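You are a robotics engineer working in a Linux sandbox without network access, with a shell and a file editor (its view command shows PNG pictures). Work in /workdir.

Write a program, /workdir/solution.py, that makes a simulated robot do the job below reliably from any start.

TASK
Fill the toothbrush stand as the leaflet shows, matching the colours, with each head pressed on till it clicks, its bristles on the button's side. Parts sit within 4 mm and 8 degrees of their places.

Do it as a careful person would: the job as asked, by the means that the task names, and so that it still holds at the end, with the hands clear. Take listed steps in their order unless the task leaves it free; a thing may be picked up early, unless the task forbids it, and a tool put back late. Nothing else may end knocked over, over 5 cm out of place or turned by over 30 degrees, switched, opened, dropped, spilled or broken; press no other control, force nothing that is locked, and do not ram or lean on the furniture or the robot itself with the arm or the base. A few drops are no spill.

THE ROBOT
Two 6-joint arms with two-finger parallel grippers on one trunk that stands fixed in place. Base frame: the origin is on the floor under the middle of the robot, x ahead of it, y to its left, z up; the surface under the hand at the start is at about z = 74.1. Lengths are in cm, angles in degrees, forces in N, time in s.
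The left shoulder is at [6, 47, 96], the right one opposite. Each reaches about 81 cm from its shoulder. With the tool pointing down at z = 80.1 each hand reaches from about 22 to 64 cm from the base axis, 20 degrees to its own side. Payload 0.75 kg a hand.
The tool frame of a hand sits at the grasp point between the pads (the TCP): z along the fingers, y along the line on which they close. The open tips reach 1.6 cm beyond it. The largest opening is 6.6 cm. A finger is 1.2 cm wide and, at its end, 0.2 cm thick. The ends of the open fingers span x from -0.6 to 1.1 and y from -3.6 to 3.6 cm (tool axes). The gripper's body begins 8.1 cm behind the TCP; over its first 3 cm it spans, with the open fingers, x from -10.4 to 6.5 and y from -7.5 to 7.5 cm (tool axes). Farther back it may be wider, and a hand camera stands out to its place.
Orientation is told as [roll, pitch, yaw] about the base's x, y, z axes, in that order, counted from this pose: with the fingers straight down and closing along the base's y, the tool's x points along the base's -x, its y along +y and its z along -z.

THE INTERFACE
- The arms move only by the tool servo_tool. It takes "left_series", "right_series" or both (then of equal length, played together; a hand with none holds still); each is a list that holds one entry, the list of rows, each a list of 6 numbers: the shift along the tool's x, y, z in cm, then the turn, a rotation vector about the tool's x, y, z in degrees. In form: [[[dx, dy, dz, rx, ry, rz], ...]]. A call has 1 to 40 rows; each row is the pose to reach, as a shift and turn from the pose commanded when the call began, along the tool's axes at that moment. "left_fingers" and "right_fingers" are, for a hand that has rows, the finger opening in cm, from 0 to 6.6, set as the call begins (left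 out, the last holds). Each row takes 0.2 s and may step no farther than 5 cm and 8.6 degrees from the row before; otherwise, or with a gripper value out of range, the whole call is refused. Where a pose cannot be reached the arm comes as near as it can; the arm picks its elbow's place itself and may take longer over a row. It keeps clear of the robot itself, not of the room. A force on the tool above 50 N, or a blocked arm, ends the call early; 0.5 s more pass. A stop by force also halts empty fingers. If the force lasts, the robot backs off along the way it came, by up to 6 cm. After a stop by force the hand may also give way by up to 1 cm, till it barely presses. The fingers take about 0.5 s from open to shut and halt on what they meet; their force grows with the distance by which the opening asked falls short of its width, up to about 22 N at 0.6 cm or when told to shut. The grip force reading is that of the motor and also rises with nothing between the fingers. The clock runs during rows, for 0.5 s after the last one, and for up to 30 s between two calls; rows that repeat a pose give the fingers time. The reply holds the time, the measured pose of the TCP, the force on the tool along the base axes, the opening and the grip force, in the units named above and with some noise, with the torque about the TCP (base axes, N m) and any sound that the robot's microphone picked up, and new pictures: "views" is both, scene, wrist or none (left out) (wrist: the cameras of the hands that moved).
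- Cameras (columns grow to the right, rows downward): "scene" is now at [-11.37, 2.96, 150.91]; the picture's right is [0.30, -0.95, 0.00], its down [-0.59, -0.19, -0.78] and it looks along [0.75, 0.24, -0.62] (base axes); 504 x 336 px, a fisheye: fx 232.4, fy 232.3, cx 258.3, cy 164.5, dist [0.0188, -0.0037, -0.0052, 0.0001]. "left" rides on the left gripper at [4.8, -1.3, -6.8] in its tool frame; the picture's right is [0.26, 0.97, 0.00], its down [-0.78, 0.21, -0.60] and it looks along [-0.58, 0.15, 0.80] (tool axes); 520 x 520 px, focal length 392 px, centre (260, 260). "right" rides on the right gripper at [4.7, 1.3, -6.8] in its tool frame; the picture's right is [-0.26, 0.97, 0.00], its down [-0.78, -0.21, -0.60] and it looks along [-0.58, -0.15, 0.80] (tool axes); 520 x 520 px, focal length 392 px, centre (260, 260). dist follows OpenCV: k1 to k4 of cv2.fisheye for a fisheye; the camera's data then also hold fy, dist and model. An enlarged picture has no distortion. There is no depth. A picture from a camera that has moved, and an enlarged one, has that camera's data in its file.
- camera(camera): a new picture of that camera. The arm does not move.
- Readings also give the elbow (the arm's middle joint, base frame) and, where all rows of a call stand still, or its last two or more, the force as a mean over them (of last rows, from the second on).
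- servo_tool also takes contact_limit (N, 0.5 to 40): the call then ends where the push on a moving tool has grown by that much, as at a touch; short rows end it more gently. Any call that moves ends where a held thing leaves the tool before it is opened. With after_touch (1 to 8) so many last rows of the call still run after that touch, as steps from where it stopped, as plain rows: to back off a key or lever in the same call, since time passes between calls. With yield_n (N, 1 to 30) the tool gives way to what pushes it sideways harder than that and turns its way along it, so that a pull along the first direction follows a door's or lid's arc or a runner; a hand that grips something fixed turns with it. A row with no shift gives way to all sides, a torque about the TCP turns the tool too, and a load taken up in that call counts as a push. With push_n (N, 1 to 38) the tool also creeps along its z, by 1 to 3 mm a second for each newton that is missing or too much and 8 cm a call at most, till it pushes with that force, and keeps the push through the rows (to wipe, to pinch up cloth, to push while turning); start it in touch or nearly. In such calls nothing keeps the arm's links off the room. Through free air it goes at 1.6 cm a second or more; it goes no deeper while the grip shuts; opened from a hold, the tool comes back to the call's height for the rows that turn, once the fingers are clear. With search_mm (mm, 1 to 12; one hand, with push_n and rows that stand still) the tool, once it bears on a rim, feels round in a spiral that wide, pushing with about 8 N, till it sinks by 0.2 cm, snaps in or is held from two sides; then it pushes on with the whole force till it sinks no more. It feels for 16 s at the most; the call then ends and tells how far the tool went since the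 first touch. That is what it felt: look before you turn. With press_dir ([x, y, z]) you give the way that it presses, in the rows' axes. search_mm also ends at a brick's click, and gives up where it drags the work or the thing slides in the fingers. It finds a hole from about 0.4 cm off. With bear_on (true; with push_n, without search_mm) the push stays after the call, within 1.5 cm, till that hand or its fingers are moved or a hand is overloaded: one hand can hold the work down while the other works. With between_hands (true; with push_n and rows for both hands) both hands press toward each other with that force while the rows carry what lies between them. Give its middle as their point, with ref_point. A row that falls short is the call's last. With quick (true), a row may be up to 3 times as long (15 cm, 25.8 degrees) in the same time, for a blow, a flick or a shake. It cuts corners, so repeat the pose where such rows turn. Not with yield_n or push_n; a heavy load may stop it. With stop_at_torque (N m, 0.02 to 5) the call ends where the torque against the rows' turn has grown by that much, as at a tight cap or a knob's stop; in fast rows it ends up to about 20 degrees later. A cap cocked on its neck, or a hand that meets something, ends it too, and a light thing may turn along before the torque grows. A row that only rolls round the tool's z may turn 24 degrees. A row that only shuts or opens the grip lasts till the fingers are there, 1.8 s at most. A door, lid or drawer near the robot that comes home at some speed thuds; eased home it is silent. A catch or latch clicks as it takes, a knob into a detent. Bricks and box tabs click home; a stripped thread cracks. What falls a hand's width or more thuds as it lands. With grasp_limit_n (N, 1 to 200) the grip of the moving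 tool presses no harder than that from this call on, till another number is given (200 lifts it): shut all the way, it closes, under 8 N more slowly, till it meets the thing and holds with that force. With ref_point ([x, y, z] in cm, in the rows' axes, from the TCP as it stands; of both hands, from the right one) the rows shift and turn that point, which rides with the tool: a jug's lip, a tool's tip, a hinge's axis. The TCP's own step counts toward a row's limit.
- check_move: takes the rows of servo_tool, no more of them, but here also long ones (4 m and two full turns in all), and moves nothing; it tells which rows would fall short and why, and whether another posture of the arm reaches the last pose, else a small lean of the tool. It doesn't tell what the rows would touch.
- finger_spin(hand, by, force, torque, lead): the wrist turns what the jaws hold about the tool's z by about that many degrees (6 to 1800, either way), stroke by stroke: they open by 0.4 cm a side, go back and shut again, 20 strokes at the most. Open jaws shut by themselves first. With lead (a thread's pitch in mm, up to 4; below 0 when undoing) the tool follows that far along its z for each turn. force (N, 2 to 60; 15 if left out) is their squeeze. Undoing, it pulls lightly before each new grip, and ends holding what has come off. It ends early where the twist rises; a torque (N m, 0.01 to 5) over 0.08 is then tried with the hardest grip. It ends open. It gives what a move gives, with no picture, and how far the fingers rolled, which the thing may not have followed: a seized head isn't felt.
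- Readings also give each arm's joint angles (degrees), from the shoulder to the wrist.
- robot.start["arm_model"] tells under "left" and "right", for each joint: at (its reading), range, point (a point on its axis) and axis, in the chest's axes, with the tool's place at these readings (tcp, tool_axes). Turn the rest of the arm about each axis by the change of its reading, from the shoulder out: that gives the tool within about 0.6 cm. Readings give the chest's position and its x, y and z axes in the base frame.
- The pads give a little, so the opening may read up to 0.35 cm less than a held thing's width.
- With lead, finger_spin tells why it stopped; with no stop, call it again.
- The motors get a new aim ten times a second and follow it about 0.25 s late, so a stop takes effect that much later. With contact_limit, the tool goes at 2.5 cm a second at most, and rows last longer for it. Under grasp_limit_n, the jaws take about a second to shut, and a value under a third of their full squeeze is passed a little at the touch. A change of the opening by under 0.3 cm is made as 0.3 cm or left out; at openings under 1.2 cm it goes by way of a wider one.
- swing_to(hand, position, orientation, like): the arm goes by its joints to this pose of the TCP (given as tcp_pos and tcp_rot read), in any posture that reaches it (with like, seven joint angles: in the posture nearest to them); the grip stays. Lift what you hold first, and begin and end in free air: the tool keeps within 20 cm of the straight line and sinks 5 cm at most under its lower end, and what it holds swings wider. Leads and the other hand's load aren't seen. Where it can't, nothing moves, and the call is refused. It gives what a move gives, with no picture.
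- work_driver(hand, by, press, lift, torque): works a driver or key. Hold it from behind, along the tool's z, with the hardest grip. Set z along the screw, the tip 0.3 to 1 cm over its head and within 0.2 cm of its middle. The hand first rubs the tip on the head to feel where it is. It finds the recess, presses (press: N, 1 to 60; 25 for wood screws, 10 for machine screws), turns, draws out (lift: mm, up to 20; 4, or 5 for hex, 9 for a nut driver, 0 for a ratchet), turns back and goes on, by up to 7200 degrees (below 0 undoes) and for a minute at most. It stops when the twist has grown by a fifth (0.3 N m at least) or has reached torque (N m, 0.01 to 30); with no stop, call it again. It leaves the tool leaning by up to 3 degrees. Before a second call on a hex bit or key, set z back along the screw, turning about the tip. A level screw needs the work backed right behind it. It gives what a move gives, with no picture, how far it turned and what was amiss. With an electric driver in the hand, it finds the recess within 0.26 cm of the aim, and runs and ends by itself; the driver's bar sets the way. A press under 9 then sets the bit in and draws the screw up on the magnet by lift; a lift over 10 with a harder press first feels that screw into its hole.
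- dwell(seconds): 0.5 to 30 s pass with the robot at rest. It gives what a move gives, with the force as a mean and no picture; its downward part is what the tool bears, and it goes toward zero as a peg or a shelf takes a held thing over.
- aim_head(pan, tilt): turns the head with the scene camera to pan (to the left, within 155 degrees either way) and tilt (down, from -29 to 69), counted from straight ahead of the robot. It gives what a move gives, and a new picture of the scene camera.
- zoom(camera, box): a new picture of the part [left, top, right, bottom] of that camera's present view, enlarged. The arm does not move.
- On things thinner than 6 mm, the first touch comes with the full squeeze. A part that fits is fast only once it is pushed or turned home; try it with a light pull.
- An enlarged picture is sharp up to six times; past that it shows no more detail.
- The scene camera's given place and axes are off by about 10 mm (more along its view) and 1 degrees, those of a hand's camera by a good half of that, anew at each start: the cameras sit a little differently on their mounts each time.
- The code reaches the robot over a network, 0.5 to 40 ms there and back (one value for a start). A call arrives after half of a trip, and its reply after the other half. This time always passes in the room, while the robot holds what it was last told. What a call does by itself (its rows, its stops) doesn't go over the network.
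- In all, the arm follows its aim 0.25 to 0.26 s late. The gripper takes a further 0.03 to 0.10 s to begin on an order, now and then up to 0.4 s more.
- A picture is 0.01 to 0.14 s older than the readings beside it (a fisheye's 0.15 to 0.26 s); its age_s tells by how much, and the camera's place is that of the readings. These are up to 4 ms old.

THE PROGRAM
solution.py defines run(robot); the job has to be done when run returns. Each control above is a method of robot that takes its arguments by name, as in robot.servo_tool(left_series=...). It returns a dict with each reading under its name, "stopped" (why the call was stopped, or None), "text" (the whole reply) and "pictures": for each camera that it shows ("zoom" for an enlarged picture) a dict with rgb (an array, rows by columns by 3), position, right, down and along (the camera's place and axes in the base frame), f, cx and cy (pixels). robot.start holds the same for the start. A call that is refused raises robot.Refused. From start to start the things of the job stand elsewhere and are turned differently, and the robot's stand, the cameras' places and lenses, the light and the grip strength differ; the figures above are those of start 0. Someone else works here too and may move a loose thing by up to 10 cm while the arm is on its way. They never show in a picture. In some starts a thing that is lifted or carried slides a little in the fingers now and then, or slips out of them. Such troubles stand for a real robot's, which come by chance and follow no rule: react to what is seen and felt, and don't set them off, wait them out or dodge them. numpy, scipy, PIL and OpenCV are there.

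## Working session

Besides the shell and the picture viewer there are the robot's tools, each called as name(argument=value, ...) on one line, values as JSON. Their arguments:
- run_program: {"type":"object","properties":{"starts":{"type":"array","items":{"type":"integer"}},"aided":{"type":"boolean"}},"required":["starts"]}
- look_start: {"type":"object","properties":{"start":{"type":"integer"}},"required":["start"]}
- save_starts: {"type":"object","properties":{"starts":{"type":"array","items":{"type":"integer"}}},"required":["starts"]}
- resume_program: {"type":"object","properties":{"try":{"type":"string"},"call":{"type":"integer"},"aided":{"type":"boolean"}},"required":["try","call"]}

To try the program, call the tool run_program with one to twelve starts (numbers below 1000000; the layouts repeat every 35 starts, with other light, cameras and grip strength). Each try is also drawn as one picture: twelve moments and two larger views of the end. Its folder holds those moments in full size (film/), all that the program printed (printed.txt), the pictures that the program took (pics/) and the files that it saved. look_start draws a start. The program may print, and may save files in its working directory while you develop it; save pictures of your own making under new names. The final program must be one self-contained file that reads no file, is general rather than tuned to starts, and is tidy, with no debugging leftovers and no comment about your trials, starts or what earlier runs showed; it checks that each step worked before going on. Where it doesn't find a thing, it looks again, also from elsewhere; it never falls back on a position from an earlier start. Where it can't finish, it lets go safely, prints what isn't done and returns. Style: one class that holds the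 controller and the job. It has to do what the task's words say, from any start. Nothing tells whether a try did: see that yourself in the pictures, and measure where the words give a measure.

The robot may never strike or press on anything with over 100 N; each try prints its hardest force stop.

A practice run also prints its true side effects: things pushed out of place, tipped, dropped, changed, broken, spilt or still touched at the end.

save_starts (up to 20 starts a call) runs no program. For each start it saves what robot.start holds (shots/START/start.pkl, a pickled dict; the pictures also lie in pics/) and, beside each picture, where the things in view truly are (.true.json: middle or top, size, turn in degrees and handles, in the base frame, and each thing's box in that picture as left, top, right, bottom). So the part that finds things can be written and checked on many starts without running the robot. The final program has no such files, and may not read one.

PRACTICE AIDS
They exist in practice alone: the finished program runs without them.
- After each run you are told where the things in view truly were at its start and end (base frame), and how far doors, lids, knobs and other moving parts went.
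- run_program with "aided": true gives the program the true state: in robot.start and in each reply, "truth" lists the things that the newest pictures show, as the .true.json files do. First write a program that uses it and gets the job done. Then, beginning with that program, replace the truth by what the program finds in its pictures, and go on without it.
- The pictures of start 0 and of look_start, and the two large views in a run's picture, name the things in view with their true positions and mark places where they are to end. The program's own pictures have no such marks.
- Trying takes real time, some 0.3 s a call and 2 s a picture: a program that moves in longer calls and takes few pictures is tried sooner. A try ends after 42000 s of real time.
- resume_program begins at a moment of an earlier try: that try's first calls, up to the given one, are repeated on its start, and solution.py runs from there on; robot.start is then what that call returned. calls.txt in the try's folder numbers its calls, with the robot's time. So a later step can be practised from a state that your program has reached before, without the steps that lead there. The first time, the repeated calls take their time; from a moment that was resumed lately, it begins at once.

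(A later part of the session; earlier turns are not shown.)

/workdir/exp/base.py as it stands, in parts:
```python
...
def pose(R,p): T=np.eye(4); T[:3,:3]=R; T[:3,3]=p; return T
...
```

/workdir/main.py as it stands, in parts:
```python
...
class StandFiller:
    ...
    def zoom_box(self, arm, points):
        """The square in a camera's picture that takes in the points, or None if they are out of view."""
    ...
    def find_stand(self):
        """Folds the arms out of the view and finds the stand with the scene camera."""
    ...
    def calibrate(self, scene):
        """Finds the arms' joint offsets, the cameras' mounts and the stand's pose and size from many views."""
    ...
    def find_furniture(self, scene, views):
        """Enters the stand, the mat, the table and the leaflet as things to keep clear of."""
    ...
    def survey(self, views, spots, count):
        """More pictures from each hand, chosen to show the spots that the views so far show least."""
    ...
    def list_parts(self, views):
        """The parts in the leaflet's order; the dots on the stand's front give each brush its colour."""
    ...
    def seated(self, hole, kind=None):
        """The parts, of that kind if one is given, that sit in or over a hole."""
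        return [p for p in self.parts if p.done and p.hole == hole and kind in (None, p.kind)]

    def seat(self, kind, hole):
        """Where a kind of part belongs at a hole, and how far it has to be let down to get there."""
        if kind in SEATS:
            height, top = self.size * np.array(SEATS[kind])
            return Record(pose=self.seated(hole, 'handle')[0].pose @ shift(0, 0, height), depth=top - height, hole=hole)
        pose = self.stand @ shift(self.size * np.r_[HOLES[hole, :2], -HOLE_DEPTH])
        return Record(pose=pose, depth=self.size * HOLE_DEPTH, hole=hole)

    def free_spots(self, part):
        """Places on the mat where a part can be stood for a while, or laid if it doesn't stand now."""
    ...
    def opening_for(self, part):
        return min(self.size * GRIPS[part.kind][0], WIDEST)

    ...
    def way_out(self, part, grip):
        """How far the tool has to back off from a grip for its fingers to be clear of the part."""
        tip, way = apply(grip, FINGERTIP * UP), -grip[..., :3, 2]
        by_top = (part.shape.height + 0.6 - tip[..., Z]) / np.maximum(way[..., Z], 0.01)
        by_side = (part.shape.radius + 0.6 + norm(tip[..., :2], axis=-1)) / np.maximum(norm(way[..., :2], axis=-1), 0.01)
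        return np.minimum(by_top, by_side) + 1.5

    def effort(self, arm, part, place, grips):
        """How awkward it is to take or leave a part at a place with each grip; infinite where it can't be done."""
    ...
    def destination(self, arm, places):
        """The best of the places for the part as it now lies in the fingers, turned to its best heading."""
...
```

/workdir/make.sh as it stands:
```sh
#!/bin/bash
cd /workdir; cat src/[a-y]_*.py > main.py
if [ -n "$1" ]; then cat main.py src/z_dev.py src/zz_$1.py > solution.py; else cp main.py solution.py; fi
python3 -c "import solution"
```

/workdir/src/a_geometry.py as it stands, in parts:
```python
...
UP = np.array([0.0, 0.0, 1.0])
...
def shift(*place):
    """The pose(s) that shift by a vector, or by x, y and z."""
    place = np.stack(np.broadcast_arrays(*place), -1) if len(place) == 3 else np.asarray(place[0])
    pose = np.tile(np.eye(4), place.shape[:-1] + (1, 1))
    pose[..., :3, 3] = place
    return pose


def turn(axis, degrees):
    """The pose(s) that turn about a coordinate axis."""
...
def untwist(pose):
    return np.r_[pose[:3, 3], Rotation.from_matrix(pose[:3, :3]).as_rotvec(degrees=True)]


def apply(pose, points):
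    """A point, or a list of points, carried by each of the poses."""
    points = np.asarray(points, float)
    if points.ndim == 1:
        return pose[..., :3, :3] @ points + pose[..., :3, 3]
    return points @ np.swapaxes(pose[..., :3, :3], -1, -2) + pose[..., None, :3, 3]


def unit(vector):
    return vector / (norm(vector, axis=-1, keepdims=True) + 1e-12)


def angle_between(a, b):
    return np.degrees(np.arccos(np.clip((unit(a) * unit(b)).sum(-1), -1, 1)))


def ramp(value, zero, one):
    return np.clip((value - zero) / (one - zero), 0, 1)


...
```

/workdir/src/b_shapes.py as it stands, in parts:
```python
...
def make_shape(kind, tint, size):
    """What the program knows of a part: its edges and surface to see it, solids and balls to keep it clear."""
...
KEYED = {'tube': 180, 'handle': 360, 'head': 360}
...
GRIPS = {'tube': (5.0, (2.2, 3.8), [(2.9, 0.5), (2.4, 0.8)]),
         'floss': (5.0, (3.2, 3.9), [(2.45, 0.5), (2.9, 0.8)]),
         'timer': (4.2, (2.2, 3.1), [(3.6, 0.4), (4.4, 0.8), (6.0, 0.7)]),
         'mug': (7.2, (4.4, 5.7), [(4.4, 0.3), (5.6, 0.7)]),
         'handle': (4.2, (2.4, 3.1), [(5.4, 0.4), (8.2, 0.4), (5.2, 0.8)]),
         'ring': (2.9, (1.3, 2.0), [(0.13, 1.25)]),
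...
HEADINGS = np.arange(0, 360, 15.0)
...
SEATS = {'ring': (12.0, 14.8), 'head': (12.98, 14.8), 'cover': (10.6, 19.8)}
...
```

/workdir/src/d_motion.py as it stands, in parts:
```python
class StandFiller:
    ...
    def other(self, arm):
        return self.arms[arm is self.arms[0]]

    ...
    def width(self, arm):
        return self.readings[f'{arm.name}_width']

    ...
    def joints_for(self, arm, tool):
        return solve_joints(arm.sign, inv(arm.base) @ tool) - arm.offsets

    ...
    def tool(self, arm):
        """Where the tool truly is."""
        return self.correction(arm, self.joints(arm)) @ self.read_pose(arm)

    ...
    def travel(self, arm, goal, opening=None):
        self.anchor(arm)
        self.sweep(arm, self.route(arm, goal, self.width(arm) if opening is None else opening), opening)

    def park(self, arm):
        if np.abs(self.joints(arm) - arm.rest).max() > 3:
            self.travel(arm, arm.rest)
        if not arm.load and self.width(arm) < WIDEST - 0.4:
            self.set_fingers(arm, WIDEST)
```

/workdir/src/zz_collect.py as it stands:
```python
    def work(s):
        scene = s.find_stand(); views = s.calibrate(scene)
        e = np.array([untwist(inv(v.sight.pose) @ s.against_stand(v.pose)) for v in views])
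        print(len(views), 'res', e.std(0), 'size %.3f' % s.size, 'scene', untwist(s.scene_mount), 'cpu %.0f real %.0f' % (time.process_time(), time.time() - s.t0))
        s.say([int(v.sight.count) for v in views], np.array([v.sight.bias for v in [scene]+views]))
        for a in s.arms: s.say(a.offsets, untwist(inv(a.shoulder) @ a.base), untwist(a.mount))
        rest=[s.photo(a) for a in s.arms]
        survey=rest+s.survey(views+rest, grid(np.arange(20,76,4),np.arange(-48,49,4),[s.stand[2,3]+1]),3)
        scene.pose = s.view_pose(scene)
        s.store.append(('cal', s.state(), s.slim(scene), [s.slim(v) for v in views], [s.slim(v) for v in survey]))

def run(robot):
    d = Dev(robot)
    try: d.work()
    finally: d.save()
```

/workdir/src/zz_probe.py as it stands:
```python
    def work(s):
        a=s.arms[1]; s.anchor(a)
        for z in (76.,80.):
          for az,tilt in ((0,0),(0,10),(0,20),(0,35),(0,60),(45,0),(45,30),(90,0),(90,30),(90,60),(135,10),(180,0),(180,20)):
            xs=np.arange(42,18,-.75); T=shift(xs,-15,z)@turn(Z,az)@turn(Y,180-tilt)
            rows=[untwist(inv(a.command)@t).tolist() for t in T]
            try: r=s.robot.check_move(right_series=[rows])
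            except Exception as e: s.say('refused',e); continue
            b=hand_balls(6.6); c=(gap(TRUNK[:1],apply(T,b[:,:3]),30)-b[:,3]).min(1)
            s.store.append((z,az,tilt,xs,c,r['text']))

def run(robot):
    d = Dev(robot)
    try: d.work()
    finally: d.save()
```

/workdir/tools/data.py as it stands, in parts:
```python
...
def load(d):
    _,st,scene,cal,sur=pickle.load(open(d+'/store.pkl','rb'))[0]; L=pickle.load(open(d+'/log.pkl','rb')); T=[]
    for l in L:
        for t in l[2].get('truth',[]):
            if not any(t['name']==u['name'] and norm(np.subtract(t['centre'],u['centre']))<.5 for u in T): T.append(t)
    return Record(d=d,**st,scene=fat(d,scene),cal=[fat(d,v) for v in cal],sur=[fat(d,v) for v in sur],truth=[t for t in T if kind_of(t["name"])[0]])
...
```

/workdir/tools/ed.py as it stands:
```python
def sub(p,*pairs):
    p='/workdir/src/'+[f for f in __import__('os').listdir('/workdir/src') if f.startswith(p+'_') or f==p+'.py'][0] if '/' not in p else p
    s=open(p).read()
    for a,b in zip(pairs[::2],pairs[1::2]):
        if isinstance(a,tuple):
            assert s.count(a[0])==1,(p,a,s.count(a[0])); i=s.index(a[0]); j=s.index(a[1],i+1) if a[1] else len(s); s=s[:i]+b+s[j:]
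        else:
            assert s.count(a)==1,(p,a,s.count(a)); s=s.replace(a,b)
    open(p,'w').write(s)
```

```bash
cd /workdir && cat > src/h_handle.py <<'E'

    # ------------------------------------------------------------------------ taking and setting down

    def close_ups(self, part, below=1.0):
        """Enlarged pictures of a part and of what is below it, from every camera that has it in view."""
        sides = (part.shape.radius + 1.5) * np.array([-1, 1])
        points = apply(part.pose, grid(sides, sides, (-below, part.shape.height + 1)))
        boxes = [(arm, self.zoom_box(arm, points)) for arm in (None, *self.arms)]
        return [self.photo(arm, box) for arm, box in boxes if box is not None]

    def measure(self, part, views):
        """The best fit of a part near where it is taken to be, or None if the views don't show it there."""
        near, wide = (self.fit(part, part.pose, views, spread) for spread in ((.2, .2, .2, 2.5, 2.5, 5), (.6, .6, .6, 10, 10, 10)))
        if wide.quality > near.quality + 0.03:
            near = self.fit(part, wide.pose, views, (.2, .2, .2, 3, 3, 5))
        return near if near.quality > 0.15 else None

    def confirm(self, part):
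        """Takes a close look at a loose part."""
        fit = self.measure(part, self.close_ups(part))
        part.pose = fit.pose if fit else None
        if not fit:
            raise RuntimeError(f'the {part.name} is not where it was')

    def holds(self, arm):
        least, most = self.size * np.array(GRIPS[arm.load.kind][1])
        return least < self.width(arm) < most

    def inspect(self, arm, place=None):
        """Measures how the part lies in the fingers, and where the handle stands that it is to go on."""
        part = arm.load
        if not self.holds(arm):
            raise RuntimeError(f'the {part.name} is not in the fingers')
        onto = self.seated(place.hole, 'handle') if place and part.kind in SEATS else []
        part.pose = self.tool(arm) @ arm.hold
        views = self.close_ups(part, place.depth + 15 if onto else 1.0)
        fit = self.measure(part, views)
        if not fit:
            raise RuntimeError(f'the {part.name} is not to be made out in the fingers')
        part.pose, arm.hold = fit.pose, inv(self.tool(arm)) @ fit.pose
        for handle in onto:
            handle.pose = self.fit(handle, handle.pose, views, (.07, .07, .04, .5, .5, 2), np.zeros(3)).pose
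            place.pose = self.seat(part.kind, place.hole).pose @ turn(Z, place.heading)

    def pick(self, arm, part, grip):
        back = self.way_out(part, grip)
        self.travel(arm, self.joints_for(arm, part.pose @ grip @ shift(0, 0, -back)), self.opening_for(part))
        for short in (1.0, 0.0):
            self.confirm(part)
            arm.way_back = part.pose @ grip @ shift(0, 0, -back)
            self.creep(arm, part.pose @ grip @ shift(0, 0, -short))
        self.set_fingers(arm, 0)
        arm.load, arm.hold = part, inv(self.tool(arm)) @ part.pose
        if not self.holds(arm):
            raise RuntimeError(f'the fingers missed the {part.name}')
        arm.way_back = None
        self.glide(arm, shift((part.place.depth + LIFT) * UP) @ self.aim(arm), pace=0.6)
        part.place = LOOSE
        self.inspect(arm)

    def foot(self, arm):
        return (self.tool(arm) @ arm.hold)[:3, 3]

    def above(self, place, part, height):
        """A part's pose on its way down to a place.  A cover gives the bristles room as it passes them."""
        aside = 0.3 * ramp(height, 0.5 * place.depth, 0.85 * place.depth) if part.kind == 'cover' and place.depth else 0
        return shift(height * UP) @ place.pose @ shift(apply(turn(Z, -place.heading), (-aside, 0, 0)))

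    def line_up(self, arm, place):
        """Brings the held part exactly over its place.  The joints stick, so each try comes from above anew."""
        goal = self.above(place, arm.load, place.depth + HOVER)
        aim, sideways = goal @ inv(arm.hold), 0.4 * unit(np.cross(UP, goal[:3, 3] - arm.base[:3, 3]))
        for attempt in range(7 if place.depth else 2):
            self.glide(arm, shift((LIFT - HOVER) * UP + sideways) @ aim, aim, pace=0.6)
            miss = goal[:3, 3] - self.foot(arm)
            if norm(miss[:2]) < (0.05 + 0.01 * attempt if place.depth else 0.5) and abs(miss[Z]) < 0.3:
                return
            aim = shift(miss * (1 if attempt < 2 else 0.7)) @ aim

    def lower(self, arm, place):
        """Lets the held part down step by step, keeping it over its place.  Tells whether it got there."""
        lead = (self.aim(arm) @ arm.hold)[Z, 3] - self.foot(arm)[Z]
        heights = np.linspace(place.depth + HOVER, -0.35, int(place.depth / 1.1) + 3)
        for last, height in zip(heights, heights[1:]):
            miss = (self.above(place, arm.load, height)[:3, 3] - self.foot(arm)) * (1, 1, 0)
            drop = place.pose[Z, 3] + height + lead - (self.aim(arm) @ arm.hold)[Z, 3]
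            self.glide(arm, shift(0.7 * miss.clip(-0.3, 0.3) + drop * UP) @ self.aim(arm), pace=0.4)
            if self.foot(arm)[Z] - place.pose[Z, 3] > height + 0.9:
                return False
        return True

    def release(self, arm):
        """Opens the fingers and draws them back from the part."""
        part = arm.load
        part.pose, arm.load = self.tool(arm) @ arm.hold, None
        self.set_fingers(arm, self.opening_for(part))
        self.glide(arm, shift(0.3 * UP) @ self.aim(arm) @ shift(0, 0, -self.way_out(part, inv(arm.hold))), pace=0.7)

    def put(self, arm, place):
        part = arm.load
        self.travel(arm, self.joints_for(arm, self.above(place, part, place.depth + LIFT) @ inv(arm.hold)))
        for _ in range(4):
            self.inspect(arm, place)
            arm.way_back = self.above(place, part, place.depth + LIFT) @ inv(arm.hold)
            self.line_up(arm, place)
            if self.lower(arm, place):
                break
            self.glide(arm, arm.way_back)
        else:
            raise RuntimeError(f'the {part.name} does not go into its place')
        if part.kind == 'head' and place.hole is not None:
            self.press_home(arm, place)
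        self.release(arm)
        arm.way_back, part.place = None, place
        self.confirm(part)
        if place.hole is not None:
            part.hole, part.done = place.hole, self.sits_right(part, place)
            if not part.done:
                raise RuntimeError(f'the {part.name} does not sit right')

    def sits_right(self, part, place):
        off = inv(place.pose) @ part.pose
        turned = norm(untwist(off)[3:]) if part.kind in KEYED else angle_between(off[:3, 2], UP)
        return norm(off[:3, 3]) < 0.32 and turned < 6.5

    def press_home(self, arm, place):
        raise SystemExit
E
cat > src/i_job.py <<'E'

    # ------------------------------------------------------------------------ the job

    def get_ready(self):
        """Calibrates, and finds the furniture and the parts."""
        views = self.calibrate(self.find_stand())
        self.find_furniture(views[0], views[1:])
        self.list_parts(views)
        views += [self.photo(arm) for arm in self.arms]
        self.search(views + self.survey(views, self.table_spots(), 3))
        self.unknown = []

    def table_spots(self):
        return grid(np.arange(20, 76, 4), np.arange(-48, 49, 4), [self.stand[Z, 3] + 1])

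    def search(self, views):
        """Looks for the parts whose place isn't known, in these views and then from elsewhere."""
        self.detect_missing(views)
        for _ in range(2):
            if any(part.pose is None for part in self.parts):
                views = views + self.survey(views, self.table_spots(), 2)
                self.detect_missing(views)

    def review(self):
        """Checks that the loose parts are still where they were, and finds those that aren't."""
        views = [self.panorama()] + [self.photo(arm) for arm in self.arms]
        for part in self.parts:
            if part.pose is not None and not part.done:
                fit = self.fit(part, part.pose, views, (.1, .1, .1, 1, 1, 2))
                if fit.seen > 0.6 and fit.edges * fit.colours < 0.12:
                    part.pose = None
        if any(part.pose is None for part in self.parts):
            self.search(views + self.survey(views, self.table_spots(), 2))

    def open_seats(self, kinds):
        """The kinds and holes of a step that are still to be filled; inner holes come first."""
        holes = {'floss': [5], 'timer': [6], 'mug': [7], 'tube': [4]}
        return [(kind, hole) for kind in kinds for hole in holes.get(kind, (1, 2, 0, 3)) if not self.seated(hole, kind)]

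    def next_move(self, seats):
        """The easiest move toward filling one of the seats, or one that clears the way for that."""
        best, wanted = Record(cost=np.inf), []
        for kind, hole in seats:
            for part in self.parts:
                if (part.kind == kind and part.hole in (None, hole) and part.pose is not None and not part.done
                        and part.failures < 6 and best.cost > 1.5):
                    wanted.append((part, self.seat(kind, hole)))
                    best = min(best, self.plan(*wanted[-1]), key=lambda move: move.cost)
        if np.isfinite(best.cost):
            return best
        return next(filter(None, itertools.starmap(self.make_way, wanted)), None)

    def make_way(self, part, seat):
        """A move that sets aside the loose part which most hinders this one."""
        points = np.array([apply(part.pose, UP * part.shape.height / 2), seat.pose[:3, 3]])

        def distance(other):
            return norm(points - apply(other.pose, UP * other.shape.height / 2), axis=1).min()

        def without(other):
            pose, other.pose = other.pose, None
            cost = self.pick_costs(part).min()
            other.pose = pose
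            return min(cost, 20) + distance(other) / 10

        near = [p for p in self.parts if p is not part and p.pose is not None and not p.done and distance(p) < 20]
        moves = (self.plan(other, away_from=points) for other in sorted(near, key=without))
        return next((move for move in moves if np.isfinite(move.cost)), None)

    def carry(self, move):
        """Makes one move; whatever comes of it, the hand ends empty and parked."""
        arm, part = move.arm, move.part
        try:
            self.pick(arm, part, move.grip)
            self.put(arm, self.destination(arm, move.places))
        except RuntimeError as trouble:
            print(f'Trying again: {trouble}.')
            part.failures += 1
            self.recover(arm)
        self.park(arm)
        self.review()

    def recover(self, arm):
        """Draws the hand back after a mishap, and stands on the mat what it still holds."""
        if arm.load and not self.holds(arm):
            part, arm.load = arm.load, None
            part.pose = None
            self.set_fingers(arm, self.opening_for(part))
        if arm.way_back is not None:
            self.glide(arm, arm.way_back)
            arm.way_back = None
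        if arm.load:
            self.put(arm, self.destination(arm, self.free_spots(arm.load)))

    def fill(self):
        for kinds in STEPS:
            while self.open_seats(kinds):
                move = self.next_move(self.open_seats(kinds))
                if move is None:
                    raise RuntimeError('no way is left to go on')
                self.carry(move)
E
python3 - <<'E'
import sys; sys.path.insert(0,'/workdir/tools')
from ed import sub
sub('a','''def grid(*values):''','''def eased(rows):
    """A column of shares from 0 to 1 that ease in and out, in steps of 1 / rows at most."""
    return (1 - np.cos(np.linspace(0, np.pi, int(1.6 * rows) + 3)[1:, None])) / 2


def grid(*values):''')
sub('b',("# How far a part is moved","# For what goes"),'''# How far over a place a part moves straight up or down, and how far over it it is lined up.
LIFT, HOVER = 3.0, 0.5
# What a plan is charged for setting a part down on the way.
REGRIP = 3.0
LOOSE = Record(depth=0.0, hole=None)
STEPS = (('floss', 'timer', 'mug', 'tube'), ('handle',), ('ring',), ('head',), ('cover',))
''')
sub('d',"load=None,","load=None, way_back=None,")
sub('f',"failures=0, shape","failures=0, place=LOOSE, shape")
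sub('g','''        return [Record(pose=pose, depth=0.0, hole=None) for pose in poses]''','''        return [Record(pose=pose, depth=0.0, hole=None, left=0.0) for pose in poses]''',
'''        here = Record(pose=part.pose, depth=0.0, hole=None)
        total = in_hand + np.ravel([self.effort(arm, part, here, grips) for arm in self.arms])
''','''        total = in_hand + self.pick_costs(part).ravel()
''','''            in_hand = drawback + (efforts + left[..., None]).min((0, 1))
            left[on_mat] = np.minimum(left, REGRIP + (efforts + in_hand).min(2))[on_mat]''','''            in_hand = (efforts + left[..., None]).min((0, 1))
            left[on_mat] = np.minimum(left, REGRIP + (efforts + drawback + in_hand).min(2))[on_mat]''',
'''    def plan(self''','''    def pick_costs(self, part):
        """What it costs to take a part from where it is, by arm and grip."""
        grips, drawback = self.grips(part)
        here = Record(pose=part.pose, depth=part.place.depth, hole=part.place.hole)
        return np.array([drawback + self.effort(arm, part, here, grips) for arm in self.arms])

    def plan(self''',
'''        return Record(pose=places[n].pose @ turn(Z, HEADINGS[heading]), depth=places[n].depth, hole=places[n].hole)''',
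'''        place, heading = places[n], HEADINGS[heading]
        return Record(pose=place.pose @ turn(Z, heading), heading=heading, depth=place.depth, hole=place.hole)''')
E
cat > src/z_dev.py <<'E'


import pickle, time, traceback, os
np.set_printoptions(precision=2, suppress=True, linewidth=200)
class Dev(StandFiller):
    def __init__(s, robot):
        super().__init__(robot); s.log = []; s.store = []; s.t0=time.time(); s.out=open('dev.txt','w'); s.tr=[]
        s.rec('start', {}, robot.start)
    def say(s,*a): print('#%d %.0fs'%(len(s.log)-1,s.readings['time_s']),*a,file=s.out,flush=True)
    def rec(s, name, kw, r):
        d = {k: v for k, v in r.items() if k != 'pictures'}
        d['pictures'] = {k: {a: b for a, b in v.items() if a != 'rgb'} for k, v in r.get('pictures', {}).items()}
        s.log.append((name, kw, d, time.time()))
        if name not in ('zoom','camera'): s.tr=[]
        s.tr+=r.get('truth') or []
    def call(s, control, **kw):
        r = super().call(control, **kw); s.rec(control, kw, r)
        extra = [t for t in r['text'].split('\n') if not t.startswith(('time_s', 'left_', 'right_', 'chest', 'head', 'left joints', 'right joints'))]
        if extra and control not in ('zoom', 'camera','aim_head'): s.say(control, extra)
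        return r
    def photo(s, arm=None, box=None):
        v = super().photo(arm, box); v.n = len(s.log) - 1; return v
    def panorama(s):
        v = super().panorama(); v.file = 'pano%d.jpg' % v.n; cv2.imwrite(v.file, v.rgb[..., ::-1],[1,97,cv2.IMWRITE_JPEG_SAMPLING_FACTOR,cv2.IMWRITE_JPEG_SAMPLING_FACTOR_444]); return v
    def slim(s, v):
        if not hasattr(v,'slim'): v.slim=Record(**{k: (x.name if k == 'arm' and x else x) for k, x in vars(v).items() if k in ('f','centre','pose','told','joints','robot','arm','n','file','sight')})
        return v.slim
    def save(s): pickle.dump(s.log, open('log.pkl', 'wb')); pickle.dump(s.store, open('store.pkl', 'wb'))
    def state(s):
        d={k:v for k,v in vars(s).items() if k not in ('robot','log','store','t0','out','tr','arms','parts','readings')}
        d['arms']=[{k:(next(i for i,p in enumerate(s.parts) if p is v) if k=='load' and v else v) for k,v in vars(a).items()} for a in s.arms]
        d['parts']=[{k:v for k,v in vars(p).items() if k!='shape'} for p in s.parts]; d['readings']={k:v for k,v in s.readings.items() if k not in('pictures','truth')}
        return d
    def keep(s,what,views=(),**more): s.store.append(Record(what=what,n=len(s.log)-1,state=s.state(),views=[s.slim(v) for v in views],truth=list(s.tr),**more))
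    def index(s,part): return next(i for i,p in enumerate(s.parts) if p is part)
    def fmt(s,P): return '%s tilt %.1f yaw %.0f'%(P[:3,3],angle_between(P[:3,2],UP),np.degrees(np.arctan2(P[1,0],P[0,0])))
    def measure(s,part,views):
        s.keep('measure',views,part=s.index(part)); f=s.store[-1].fit=super().measure(part,views)
        s.say('  measure',part.name,len(views),*(('d',untwist(inv(part.pose)@f.pose),'e%.2f c%.2f s%.1f'%(f.edges,f.colours,f.seen)) if f else ('NONE',)))
        return f
    def detect_missing(s,views):
        s.keep('detect',views); m=[p for p in s.parts if p.pose is None]; super().detect_missing(views)
        s.say('detect',len(views),'views:','; '.join('%s %s'%(p.name,'MISSING' if p.pose is None else s.fmt(p.pose) if len(m)<9 else '') for p in m if len(m)<9 or p.pose is None))
    def carry(s,m):
        s.keep('carry'); s.say('CARRY',m.part.name,m.arm.name,'cost %.1f'%m.cost,'grip h%.1f tilt %.0f'%(m.grip[2,3],angle_between(-m.grip[:3,2],UP)),'from',s.fmt(m.part.pose)); super().carry(m)
    def recover(s,arm): s.say('TROUBLE',traceback.format_exc().split('\n')[-2]); super().recover(arm)
    def glide(s,arm,*stops,**kw):
        r=super().glide(arm,*stops,**kw); who=traceback.extract_stack()[-2].name
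        if who in('line_up','lower'):
            P=s.tool(arm)@arm.hold; s.say('   ',who,P[:3,3]-s.place.pose[:3,3],untwist(inv(s.place.pose)@P)[3:].round(1),r[arm.name+'_force'])
        return r
    def creep(s,arm,goal,*a,**k):
        r=super().creep(arm,goal,*a,**k); s.say('    creep',untwist(inv(goal)@s.tool(arm))); return r
    def set_fingers(s,arm,o):
        super().set_fingers(arm,o)
        if o==0: s.say('  width %.2f'%(s.width(arm)/s.size))
    def put(s,arm,place): s.place=place; s.keep('put'); s.say(' put',place.hole,s.fmt(place.pose)); super().put(arm,place)
    def sits_right(s,part,place):
        ok=super().sits_right(part,place); s.say(' SITS',part.name,ok,untwist(inv(place.pose)@part.pose)); return ok

def restore(s,d):
    vars(s).update({k:v for k,v in d.items() if k not in('arms','parts','readings')}); s.readings=dict(d['readings']); shapes={}
    for p in d['parts']:
        if (p['kind'],p['tint']) not in shapes: shapes[p['kind'],p['tint']]=make_shape(p['kind'],p['tint'],s.size)
    s.parts=[Record(**p,shape=shapes[p['kind'],p['tint']]) for p in d['parts']]
    for a,b in zip(s.arms,d['arms']):
        vars(a).update(b); a.load=None if a.load is None else s.parts[a.load]
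    return s

def run(robot):
    d = Job(robot)
    try: d.work()
    except BaseException: d.say(traceback.format_exc()); print(traceback.format_exc()[-300:])
    finally: d.keep('end'); d.say('cpu %.0f real %.0f'%(time.process_time(),time.time()-d.t0)); d.save()

class Job(Dev):
E
cat > src/zz_full.py <<'E'
    def work(s):
        s.get_ready(); s.fill()
E
rm src/zz_collect.py src/zz_probe.py; ./make.sh full
```

```text
(no output)
```

run_program(starts=[0,3], aided=true)

```text
start 0: the program ran to its end; ended at 968 s after 620 calls; force stops 0; side effects: ts head0 is still touched; picture: runs/015_start0/film.png
truly, at the start (base frame, cm): blue toothbrush handle middle [44.9, -21.7, 82.4], turned -96.0 degrees; brush head cover middle [35.4, 33.7, 79.8], turned 146.0 degrees; pink toothbrush handle middle [48.6, 16.0, 82.4], turned -96.0 degrees; pink marker ring middle [34.8, -16.2, 75.4], turned 46.0 degrees; brush head cover middle [55.3, -22.9, 78.9], turned -6.0 degrees; green toothbrush handle middle [45.4, -16.6, 82.4], turned -96.0 degrees; brush head cover middle [59.1, 22.6, 78.9], turned -144.0 degrees; yellow toothbrush handle middle [49.2, 21.1, 82.4], turned -96.0 degrees; brush head cover middle [24.4, -13.4, 78.9], turned -162.0 degrees; mint toothpaste tube middle [33.8, 39.2, 80.5], turned -11.0 degrees; dental floss dispenser middle [27.4, -33.7, 77.4], turned 51.0 degrees; sand timer middle [59.4, 36.9, 78.1], turned 92.0 degrees; tooth mug middle [40.2, -38.0, 78.3], turned -31.0 degrees; new brush head middle [34.9, 17.4, 78.4], turned -96.0 degrees; new brush head middle [35.5, 22.5, 78.4], turned -96.0 degrees; new brush head middle [31.7, -15.2, 78.4], turned -96.0 degrees
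truly, at the end (base frame, cm): blue toothbrush handle middle [41.7, 10.0, 82.9], turned -94.0 degrees; blue marker ring middle [41.8, 10.1, 88.0], turned 180.0 degrees; brush head cover middle [35.4, 33.7, 79.8], turned 146.0 degrees; pink toothbrush handle middle [41.1, 3.4, 82.9], turned -96.0 degrees; pink marker ring middle [41.2, 3.3, 88.0], turned -62.0 degrees; brush head cover middle [55.3, -22.9, 78.9], turned -6.0 degrees; green toothbrush handle middle [40.4, -2.9, 82.9], turned -94.0 degrees; green marker ring middle [40.4, -2.9, 88.0], turned 133.0 degrees; brush head cover middle [59.1, 22.6, 78.9], turned -144.0 degrees; yellow toothbrush handle middle [39.7, -9.4, 82.9], turned -95.0 degrees; yellow marker ring middle [39.7, -9.3, 88.0], turned -57.0 degrees; brush head cover middle [24.4, -13.4, 78.9], turned -162.0 degrees; mint toothpaste tube middle [47.6, 9.3, 81.9], turned 82.0 degrees; dental floss dispenser middle [47.0, 3.0, 77.9], turned 151.0 degrees; sand timer middle [46.3, -3.6, 79.5], turned 56.0 degrees; tooth mug middle [45.7, -9.9, 79.2], turned -91.0 degrees
                                                                                              ~~~~~~~~~~~^^^^^^^^^^^
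  File "solution.py", line 1371, in put
    self.press_home(arm, place)
    ~~~~~~~~~~~~~~~^^^^^^^^^^^^
  File "solution.py", line 1386, in press_home
    raise SystemExit
SystemExit

start 3: the program ran to its end; ended at 1066 s after 698 calls; force stops 0; side effects: ts head2 is still touched; picture: runs/015_start3/film.png
truly, at the start (base frame, cm): blue toothbrush handle middle [56.1, -31.0, 81.9], turned -79.0 degrees; blue marker ring middle [35.8, -4.3, 75.1], turned 36.0 degrees; brush head cover middle [29.0, -12.2, 78.5], turned 69.0 degrees; pink toothbrush handle middle [48.7, 7.7, 81.9], turned -79.0 degrees; pink marker ring middle [38.5, 8.9, 75.1], turned -3.0 degrees; brush head cover middle [35.4, -41.5, 78.5], turned 169.0 degrees; green toothbrush handle middle [55.1, -25.8, 81.9], turned -79.0 degrees; green marker ring middle [35.4, 0.6, 75.1], turned -136.0 degrees; brush head cover middle [30.7, 22.3, 79.3], turned 74.0 degrees; yellow toothbrush handle middle [47.7, 12.9, 81.9], turned -79.0 degrees; yellow marker ring middle [38.7, -24.3, 75.1], turned 160.0 degrees; brush head cover middle [54.8, -44.7, 79.3], turned -44.0 degrees; mint toothpaste tube middle [62.8, 21.9, 80.0], turned -112.0 degrees; dental floss dispenser middle [51.7, -38.6, 77.0], turned -166.0 degrees; sand timer middle [26.2, 11.1, 77.7], turned -174.0 degrees; tooth mug middle [47.7, -46.7, 78.3], turned 78.0 degrees
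truly, at the end (base frame, cm): blue toothbrush handle middle [44.0, -1.1, 82.4], turned -79.0 degrees; blue marker ring middle [44.0, -1.1, 87.3], turned 31.0 degrees; brush head cover middle [29.0, -12.2, 78.5], turned 69.0 degrees; pink toothbrush handle middle [45.4, -7.1, 82.4], turned -79.0 degrees; pink marker ring middle [45.4, -7.1, 87.3], turned 49.0 degrees; brush head cover middle [35.4, -41.5, 78.5], turned 169.0 degrees; green toothbrush handle middle [46.4, -13.3, 82.4], turned -82.0 degrees; green marker ring middle [46.4, -13.3, 87.3], turned -143.0 degrees; brush head cover middle [30.7, 22.3, 79.3], turned 74.0 degrees; yellow toothbrush handle middle [47.6, -19.4, 82.4], turned -79.0 degrees; yellow marker ring middle [47.6, -19.4, 87.3], turned -145.0 degrees; brush head cover middle [54.7, -44.8, 79.3], turned -44.0 degrees; mint toothpaste tube middle [49.6, 0.1, 81.4], turned 101.0 degrees; dental floss dispenser middle [50.9, -6.1, 77.5], turned -115.0 degrees; sand timer middle [52.1, -12.1, 79.1], turned 153.0 degrees; tooth mug middle [53.2, -18.2, 78.8], turned 31.0 degrees
                                                                                              ~~~~~~~~~~~^^^^^^^^^^^
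  File "solution.py", line 1371, in put
    self.press_home(arm, place)
    ~~~~~~~~~~~~~~~^^^^^^^^^^^^
  File "solution.py", line 1386, in press_home
    raise SystemExit
SystemExit
```

```bash
cd /workdir; du -sh runs/015*; head -75 runs/015_start0/dev.txt | cut -c1-150; grep -hE "CARRY|TROUBLE|SITS|detect|cpu|servo" runs/015_start0/dev.txt | cut -c1-170
```

```text
129M	runs/015_start0
164M	runs/015_start3
#79 170s detect 31 views: 
#79 170s CARRY floss right cost 1.1 grip h4.2 tilt 23 from [ 28.05 -33.49  74.92] tilt 0.4 yaw -2
#84 211s   measure floss 3 d [-0.09  0.05  0.08 -0.14 -0.3   0.66] e0.57 c0.83 s1.9
#85 214s     creep [-0.02  0.01  0.02 -0.38  0.02 -0.01]
#88 214s   measure floss 3 d [ 0.03 -0.   -0.01  0.06  0.03  0.64] e0.59 c0.82 s1.6
#89 216s     creep [-0.01  0.09  0.02 -0.12  0.11 -0.03]
#90 217s   width 3.54
#94 220s   measure floss 3 d [ 0.08  0.04 -0.08  0.14 -0.1   1.8 ] e0.67 c0.86 s1.5
#94 220s  put 5 [47.42  3.26 75.59] tilt 0.0 yaw 100
#99 230s   measure floss 3 d [ 0.01 -0.    0.02 -0.19  0.15 -0.3 ] e0.59 c0.99 s1.8
#100 232s     line_up [-0.2  -0.07  2.15] [0.4 0.1 0. ] [1.1, 1.2, 2.1]
#101 237s     line_up [ 0.05 -0.02  2.53] [0.1 0.1 0.1] [0.4, 0.0, 1.8]
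#102 238s     lower [-0.09 -0.09  1.31] [0.3 0.2 0.1] [-2.1, -1.3, 1.2]
#103 240s     lower [-0.14  0.    0.33] [0.7 0.4 0.1] [-4.7, -4.6, 0.9]
#104 242s     lower [ 0.01  0.09 -0.14] [0.6 0.2 0.1] [-6.7, -5.6, 3.9]
#109 247s   measure floss 3 d [-0.06 -0.02  0.   -0.54 -0.06  1.43] e0.53 c0.98 s1.5
#109 247s  SITS floss True [ 0.02 -0.04 -0.14  0.01  0.16  1.58]
#122 257s CARRY timer left cost 0.1 grip h5.3 tilt 23 from [59.7  37.32 74.02] tilt 0.2 yaw -0
#126 265s   measure timer 3 d [ 0.01  0.05  0.06 -0.03  0.03  0.6 ] e0.70 c0.95 s2.6
#127 270s     creep [-0.01  0.03  0.01 -0.33  0.03  0.11]
#130 270s   measure timer 3 d [-0.01  0.01  0.01 -0.1  -0.16 -0.11] e0.69 c0.93 s1.8
#131 272s     creep [-0.07 -0.09  0.02 -0.05 -0.09  0.17]
#132 273s   width 2.46
#136 276s   measure timer 3 d [ 0.04 -0.17 -0.01  0.06 -0.38 -0.15] e0.63 c0.92 s1.5
#136 276s  put 6 [46.81 -3.16 75.59] tilt 0.0 yaw -35
#140 285s   measure timer 3 d [ 0.03  0.03  0.03 -0.06  0.4  -0.7 ] e0.66 c0.97 s1.7
#141 288s     line_up [-0.06  0.19  2.21] [ 0.1  0.3 -0. ] [0.3, -0.7, 2.2]
#142 292s     line_up [ 0.01 -0.    2.48] [0.1 0.3 0. ] [-0.1, 0.6, 1.3]
#143 294s     lower [ 0.02 -0.04  1.56] [ 0.1  0.4 -0. ] [-0.5, 1.0, 1.0]
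#144 295s     lower [-0.03 -0.01  0.54] [0.2 0.4 0. ] [-0.6, -0.9, 1.0]
#145 297s     lower [-0.   -0.01 -0.17] [ 0.1  0.3 -0.2] [-2.6, 3.4, 5.1]
#150 302s   measure timer 3 d [ 0.05  0.02 -0.01  0.21 -0.29  0.23] e0.80 c0.99 s1.3
#150 302s  SITS timer True [ 0.06  0.01 -0.17  0.36  0.02  0.08]
#163 312s CARRY mug right cost 0.9 grip h6.1 tilt 8 from [ 40.95 -37.02  74.55] tilt 11.6 yaw 5
#167 320s   measure mug 3 d [-0.04  0.02 -0.05 -0.11 -0.08 -0.05] e0.54 c0.95 s2.3
#168 324s     creep [ 0.04  0.04  0.05 -0.3  -0.02 -0.15]
#171 324s   measure mug 3 d [-0.01  0.01 -0.01  0.06 -0.07  0.94] e0.52 c0.94 s1.9
#172 325s     creep [-0.03  0.01 -0.    0.02 -0.22  0.07]
#173 327s   width 5.13
#177 330s   measure mug 3 d [ 0.07  0.01  0.02  0.01 -0.55  2.9 ] e0.61 c0.91 s1.6
#177 330s  put 7 [46.2  -9.59 75.59] tilt 0.0 yaw -50
#181 338s   measure mug 3 d [ 0.   -0.01 -0.    0.09 -0.22 -0.2 ] e0.42 c0.78 s2.0
#182 341s     line_up [-0.15  0.01  2.27] [ 0.   0.2 -0. ] [-0.1, 0.7, 0.8]
#183 345s     line_up [-0.01  0.01  2.52] [-0.3  0.3  0.2] [0.2, -0.3, 1.0]
#184 347s     lower [ 0.06 -0.06  1.56] [-0.3  0.4  0.1] [-0.4, 0.3, 1.4]
#185 349s     lower [ 0.01 -0.04  0.59] [-0.1  0.   0. ] [0.1, 1.2, 1.1]
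#186 350s     lower [ 0.    0.03 -0.19] [-0.2 -0.   0.1] [-0.1, 1.0, 3.7]
#191 356s   measure mug 3 d [ 0.02  0.01 -0.02  0.07 -0.18 -0.25] e0.59 c0.74 s1.8
#191 356s  SITS mug True [ 0.    0.03 -0.2  -0.1  -0.22 -0.18]
#204 367s CARRY tube left cost 2.1 grip h4.6 tilt 38 from [34.05 39.52 74.12] tilt 0.3 yaw 79
#208 372s   measure tube 3 d [-0.03 -0.03 -0.01 -0.06 -0.04 -0.28] e0.53 c0.97 s2.0
#209 378s     creep [-0.13  0.15 -0.07 -0.17  0.01  0.14]
#212 378s   measure tube 3 d [0.   0.04 0.04 0.13 0.02 0.31] e0.50 c0.95 s1.7
#213 379s     creep [ 0.07 -0.05  0.06 -0.15 -0.09  0.12]
#214 381s   width 2.71
#218 384s   measure tube 3 d [-0.02  0.11  0.05 -0.78 -0.28  0.22] e0.38 c0.86 s1.2
#218 384s  put 4 [48.04  9.69 75.59] tilt 0.0 yaw 175
#223 396s   measure tube 3 d [-0.06 -0.19  0.01 -0.37  0.76  1.97] e0.46 c0.95 s1.2
#224 399s     line_up [-0.08  0.08  2.34] [-0.  -0.4  0.1] [0.4, -0.6, -0.1]
#225 403s     line_up [-0.07 -0.    2.53] [ 0.  -0.1  0.1] [0.1, -0.4, 0.8]
#226 407s     line_up [ 0.13 -0.03  2.46] [ 0.  -0.  -0.1] [0.7, 0.1, 1.1]
#227 411s     line_up [-0.09  0.06  2.49] [-0.3 -0.3  0. ] [0.2, -0.4, 0.5]
#228 415s     line_up [ 0.01 -0.06  2.5 ] [-0.  -0.2 -0.1] [0.1, -1.0, 1.0]
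#229 417s     lower [-0.   -0.06  1.65] [-0.  -0.2 -0.2] [1.5, -0.3, 1.5]
#230 419s     lower [-0.01  0.15  0.52] [-0.  -0.4 -0.1] [-0.3, 0.5, -0.1]
#231 420s     lower [ 0.16  0.09 -0.04] [-0.2 -0.1 -0.3] [-2.8, 3.8, 4.8]
#236 426s   measure tube 3 d [ 0.05  0.11 -0.11  0.18  0.06 -0.87] e0.58 c0.99 s1.3
#236 426s  SITS tube True [-0.1   0.01 -0.15 -0.02 -0.09 -1.16]
#250 438s CARRY blue handle right cost 0.4 grip h7.1 tilt 30 from [ 45.44 -21.42  74.92] tilt 0.3 yaw -5
#254 449s   measure blue handle 3 d [-0.07 -0.03 -0.01  0.08 -0.13 -1.4 ] e0.67 c0.99 s2.8
#255 454s     creep [ 0.    0.04 -0.   -0.06  0.11 -0.3 ]
#258 454s   measure blue handle 3 d [ 0.04  0.05 -0.07  0.04 -0.01 -0.81] e0.61 c0.99 s2.2
#259 456s     creep [-0.07 -0.02  0.04  0.16 -0.1  -0.25]
#260 458s   width 2.79
#264 460s   measure blue handle 3 d [ 0.04 -0.04  0.03  0.08  0.12 -0.6 ] e0.61 c0.98 s1.8
#79 170s detect 31 views: 
#79 170s CARRY floss right cost 1.1 grip h4.2 tilt 23 from [ 28.05 -33.49  74.92] tilt 0.4 yaw -2
#109 247s  SITS floss True [ 0.02 -0.04 -0.14  0.01  0.16  1.58]
#122 257s CARRY timer left cost 0.1 grip h5.3 tilt 23 from [59.7  37.32 74.02] tilt 0.2 yaw -0
#150 302s  SITS timer True [ 0.06  0.01 -0.17  0.36  0.02  0.08]
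#163 312s CARRY mug right cost 0.9 grip h6.1 tilt 8 from [ 40.95 -37.02  74.55] tilt 11.6 yaw 5
#191 356s  SITS mug True [ 0.    0.03 -0.2  -0.1  -0.22 -0.18]
#204 367s CARRY tube left cost 2.1 grip h4.6 tilt 38 from [34.05 39.52 74.12] tilt 0.3 yaw 79
#236 426s  SITS tube True [-0.1   0.01 -0.15 -0.02 -0.09 -1.16]
#250 438s CARRY blue handle right cost 0.4 grip h7.1 tilt 30 from [ 45.44 -21.42  74.92] tilt 0.3 yaw -5
#279 489s  SITS blue handle True [ 0.03  0.06 -0.18  0.1  -0.01  0.65]
#293 501s CARRY green handle right cost 0.2 grip h7.1 tilt 30 from [ 45.91 -16.29  74.94] tilt 0.2 yaw -5
#321 548s  SITS green handle True [ 0.04 -0.01 -0.19 -0.07  0.01  0.97]
#334 556s CARRY yellow handle left cost 3.1 grip h10.0 tilt 30 from [49.54 21.44 74.92] tilt 0.0 yaw -6
#363 608s  SITS yellow handle True [-0.03 -0.06 -0.16 -0.07  0.04 -0.02]
#377 620s CARRY pink handle left cost 1.4 grip h9.9 tilt 8 from [49.03 16.3  74.92] tilt 0.1 yaw -6
#408 680s  SITS pink handle True [ 0.02 -0.02 -0.14 -0.03  0.19 -0.67]
#421 688s CARRY green ring right cost 0.1 grip h1.8 tilt 23 from [31.39  7.99 74.9 ] tilt 1.2 yaw 0
#453 740s  SITS green ring True [-0.03 -0.02 -0.03  0.01  0.16  0.06]
#466 750s CARRY yellow ring right cost 0.2 grip h1.8 tilt 30 from [33.37 12.12 74.93] tilt 0.3 yaw -1
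#498 806s  SITS yellow ring True [ 0.03  0.08 -0.06  0.73 -0.15  0.14]
#511 813s CARRY pink ring right cost 1.7 grip h1.7 tilt 45 from [ 35.32 -15.91  74.93] tilt 2.3 yaw -2
#542 867s  SITS pink ring True [-0.02  0.   -0.05  0.32 -0.33  0.23]
#556 879s CARRY blue ring left cost 4.9 grip h1.7 tilt 45 from [31.78 17.47 74.54] tilt 56.5 yaw 134
#584 920s  SITS blue ring True [ 0.03  0.01  0.   -0.29 -0.23 -0.24]
#597 930s CARRY head left cost 0.6 grip h3.0 tilt 8 from [35.43 17.62 74.89] tilt 0.3 yaw -6
    s.keep('carry'); s.say('CARRY',m.part.name,m.arm.name,'cost %.1f'%m.cost,'grip h%.1f tilt %.0f'%(m.grip[2,3],angle_between(-m.grip[:3,2],UP)),'from',s.fmt(m.part.pose
#620 968s cpu 107 real 1134
```

```bash
cd /workdir && grep -hE "TROUBLE|SITS|detect|cpu|servo" runs/015_start3/dev.txt | cut -c1-170; tail -42 runs/015_start3/dev.txt | head -26| cut -c1-150
```

```text
#77 176s detect 31 views: 
#106 252s  SITS floss True [ 0.08 -0.06 -0.13 -0.29 -0.06  0.3 ]
#149 313s  SITS timer True [ 0.01  0.08 -0.22 -0.28 -0.11 -0.35]
#190 363s  SITS mug True [ 0.07 -0.03 -0.24 -0.38 -1.08  1.27]
#273 480s  SITS tube True [ 0.01  0.05 -0.21 -0.22 -0.1  -0.12]
#317 550s  SITS green handle True [-0.03 -0.05 -0.15 -0.06 -0.03  0.51]
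#359 613s  SITS blue handle True [-0.05  0.03 -0.18  0.04 -0.04  0.26]
#443 733s  SITS yellow handle True [ 0.06 -0.05 -0.2  -0.18  0.15  0.23]
#487 798s  SITS pink handle True [ 0.08 -0.03 -0.18 -0.06 -0.05 -0.49]
#530 850s  SITS pink ring True [-0.03 -0.05 -0.03 -0.52  0.32  0.13]
#575 910s  SITS green ring True [ 0.12  0.08 -0.12  0.06  0.17 -0.16]
#618 962s  SITS blue ring True [ 0.06 -0.06 -0.07 -0.69 -0.21 -0.09]
#661 1015s  SITS yellow ring True [ 0.05 -0.09 -0.12  0.02  0.13 -0.23]
#698 1066s cpu 108 real 1222
#674 1023s CARRY head right cost 0.4 grip h3.0 tilt 15 from [ 41.99 -28.47  74.68] tilt 0.1 yaw 10
#678 1034s   measure head 3 d [-0.    0.02 -0.01 -0.11 -0.06  0.32] e0.57 c0.91 s2.8
#679 1039s     creep [-0.01  0.01 -0.11 -0.13 -0.34 -0.13]
#682 1039s   measure head 3 d [-0.02  0.02  0.1  -0.07 -1.45  0.89] e0.53 c0.88 s1.5
#683 1041s     creep [ 0.12 -0.17  0.11  0.4  -0.03  0.18]
#684 1042s   width 1.26
#688 1045s   measure head 3 d [ 0.03  0.02 -0.04 -0.09 -1.18 -1.04] e0.52 c0.77 s1.2
#688 1045s  put 1 [45.41 -7.31 87.78] tilt 0.1 yaw 10
#692 1050s   measure head 3 d [ 0.01  0.04 -0.05  0.    0.05  0.54] e0.62 c0.83 s1.2
#693 1053s     line_up [ 0.03 -0.05  2.06] [-0.2 -0.   0.1] [0.5, 1.2, 2.4]
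#694 1058s     line_up [ 0.02 -0.08  2.22] [-0.3  0.2 -0.2] [-1.5, -1.0, 0.5]
#695 1061s     line_up [-0.01  0.02  2.09] [-0.1  0.1 -0. ] [0.5, 0.9, 0.7]
#696 1063s     lower [ 0.07 -0.07  1.4 ] [-0.4  0.2 -0.2] [-2.3, -1.6, -0.4]
#697 1065s     lower [0.09 0.07 0.98] [-0.1 -0.2 -0.3] [0.4, 0.4, 3.6]
#698 1066s     lower [0.13 0.14 0.38] [-0.  -0.5 -0.4] [0.8, 1.1, 10.0]
#698 1066s Traceback (most recent call last):
  File "solution.py", line 1559, in run
    try: d.work()
         ~~~~~~^^
  File "solution.py", line 1565, in work
    s.get_ready(); s.fill()
                   ~~~~~~^^
  File "solution.py", line 1487, in fill
    self.carry(move)
    ~~~~~~~~~~^^^^^^
  File "solution.py", line 1532, in carry
```

```bash
cd /workdir && tail -3 runs/015_start3/calls.txt | cut -c1-100; grep -E "lower|line_up" runs/015_start0/dev.txt | tail -5; cat > src/zz_press.py <<'E'
    def work(s):
        S=pickle.load(open('/workdir/runs/015_start%d/store.pkl'%(3 if s.readings['time_s']>1000 else 0),'rb')); r0=s.readings; restore(s,S[-1].state); s.readings.update(r0)
        arm=next(a for a in s.arms if a.load); part=arm.load
        hole=min(range(4),key=lambda h:norm(s.seat('head',h).pose[:3,3]-s.foot(arm))); place=s.place=s.seat('head',hole); place.heading=0
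        def rep(r):
            P=s.tool(arm)@arm.hold; s.say(P[:3,3]-s.place.pose[:3,3],untwist(inv(s.place.pose)@P)[3:].round(1),r[arm.name+'_force'],r[arm.name+'_wrist_torque'],s.width(arm),arm.target+arm.lead-s.joints_for(arm,s.tool(arm)))
        s.inspect(arm,place)
        for i in range(8):
            r=s.glide(arm,shift(-.4*UP)@s.aim(arm)); rep(r)
            if r[arm.name+'_force'][2]>34: break
        s.inspect(arm,place); rep(r)
        for i in range(i+3): r=s.glide(arm,shift(.4*UP)@s.aim(arm)); rep(r)
        s.inspect(arm,place); rep(r)
        s.release(arm); s.confirm(part); s.sits_right(part,place)
E
./make.sh press
```

```text
696 1063.0 s servo_tool
697 1064.7 s servo_tool
698 1066.4 s servo_tool
#616 959s     line_up [-0.02  0.04  1.49] [ 0.6  0.8 -0.2] [4.0, -4.6, 0.4]
#617 963s     line_up [0.   0.04 2.4 ] [ 0.5  0.9 -0. ] [4.3, -4.4, -0.1]
#618 965s     lower [ 0.   -0.02  1.41] [ 0.4  0.7 -0.2] [2.7, -3.9, 0.3]
#619 966s     lower [-0.03 -0.03  0.51] [ 0.3  0.7 -0.2] [4.7, -5.2, 4.4]
#620 968s     lower [ 0.09 -0.17  0.33] [-0.2  0.1 -0.1] [2.3, -2.8, 9.5]
```

resume_program(try="015_start3", call=698, aided=true)

```text
start 3: the program crashed; ended at 1066 s after 0 calls; force stops 0; side effects: ts head2 is still touched; picture: runs/016_start3/film.png
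truly, at the start (base frame, cm): blue toothbrush handle middle [56.1, -31.0, 81.9], turned -79.0 degrees; blue marker ring middle [35.8, -4.3, 75.1], turned 36.0 degrees; brush head cover middle [29.0, -12.2, 78.5], turned 69.0 degrees; pink toothbrush handle middle [48.7, 7.7, 81.9], turned -79.0 degrees; pink marker ring middle [38.5, 8.9, 75.1], turned -3.0 degrees; brush head cover middle [35.4, -41.5, 78.5], turned 169.0 degrees; green toothbrush handle middle [55.1, -25.8, 81.9], turned -79.0 degrees; green marker ring middle [35.4, 0.6, 75.1], turned -136.0 degrees; brush head cover middle [30.7, 22.3, 79.3], turned 74.0 degrees; yellow toothbrush handle middle [47.7, 12.9, 81.9], turned -79.0 degrees; yellow marker ring middle [38.7, -24.3, 75.1], turned 160.0 degrees; brush head cover middle [54.8, -44.7, 79.3], turned -44.0 degrees; mint toothpaste tube middle [62.8, 21.9, 80.0], turned -112.0 degrees; dental floss dispenser middle [51.7, -38.6, 77.0], turned -166.0 degrees; sand timer middle [26.2, 11.1, 77.7], turned -174.0 degrees; tooth mug middle [47.7, -46.7, 78.3], turned 78.0 degrees
truly, at the end (base frame, cm): blue toothbrush handle middle [44.0, -1.1, 82.4], turned -79.0 degrees; blue marker ring middle [44.0, -1.1, 87.3], turned 31.0 degrees; brush head cover middle [29.0, -12.2, 78.5], turned 69.0 degrees; pink toothbrush handle middle [45.4, -7.1, 82.4], turned -79.0 degrees; pink marker ring middle [45.4, -7.1, 87.3], turned 49.0 degrees; brush head cover middle [35.4, -41.5, 78.5], turned 169.0 degrees; green toothbrush handle middle [46.4, -13.3, 82.4], turned -82.0 degrees; green marker ring middle [46.4, -13.3, 87.3], turned -143.0 degrees; brush head cover middle [30.7, 22.3, 79.3], turned 74.0 degrees; yellow toothbrush handle middle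 [47.6, -19.4, 82.4], turned -79.0 degrees; brush head cover middle [54.7, -44.8, 79.3], turned -44.0 degrees; mint toothpaste tube middle [49.6, 0.1, 81.4], turned 101.0 degrees; dental floss dispenser middle [50.9, -6.1, 77.5], turned -115.0 degrees; sand timer middle [52.1, -12.1, 79.1], turned 153.0 degrees; tooth mug middle [53.2, -18.2, 78.8], turned 31.0 degrees; new brush head middle [35.3, 5.1, 78.0], turned -79.0 degrees
Traceback (most recent call last):
  File "solution.py", line 1558, in run
    d = Job(robot)
  File "solution.py", line 1494, in __init__
    super().__init__(robot); s.log = []; s.store = []; s.t0=time.time(); s.out=open('dev.txt','w'); s.tr=[]
    ~~~~~~~~~~~~~~~~^^^^^^^
  File "solution.py", line 614, in __init__
    self.arms = [self.new_arm('left', -1), self.new_arm('right', 1)]
                 ~~~~~~~~~~~~^^^^^^^^^^^^
  File "solution.py", line 624, in new_arm
    load=None, way_back=None, lens=self.robot.start['pictures'][name])
                                   ~~~~~~~~~~~~~~~~~~~~~~~~~~~~^^^^^^
KeyError: 'left'
```

```bash
cd /workdir && python3 - <<'E'
import sys; sys.path.insert(0,'/workdir/tools')
from ed import sub
sub('z',"        super().__init__(robot); s.log","        if robot.start['time_s']>0: robot.start['pictures']={k:dict(right=(1,0,0),down=(0,1,0),along=(0,0,1),position=(0,0,0)) for k in('left','right','scene')}\n        super().__init__(robot); s.log")
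E
./make.sh press
```

```text
(no output)
```

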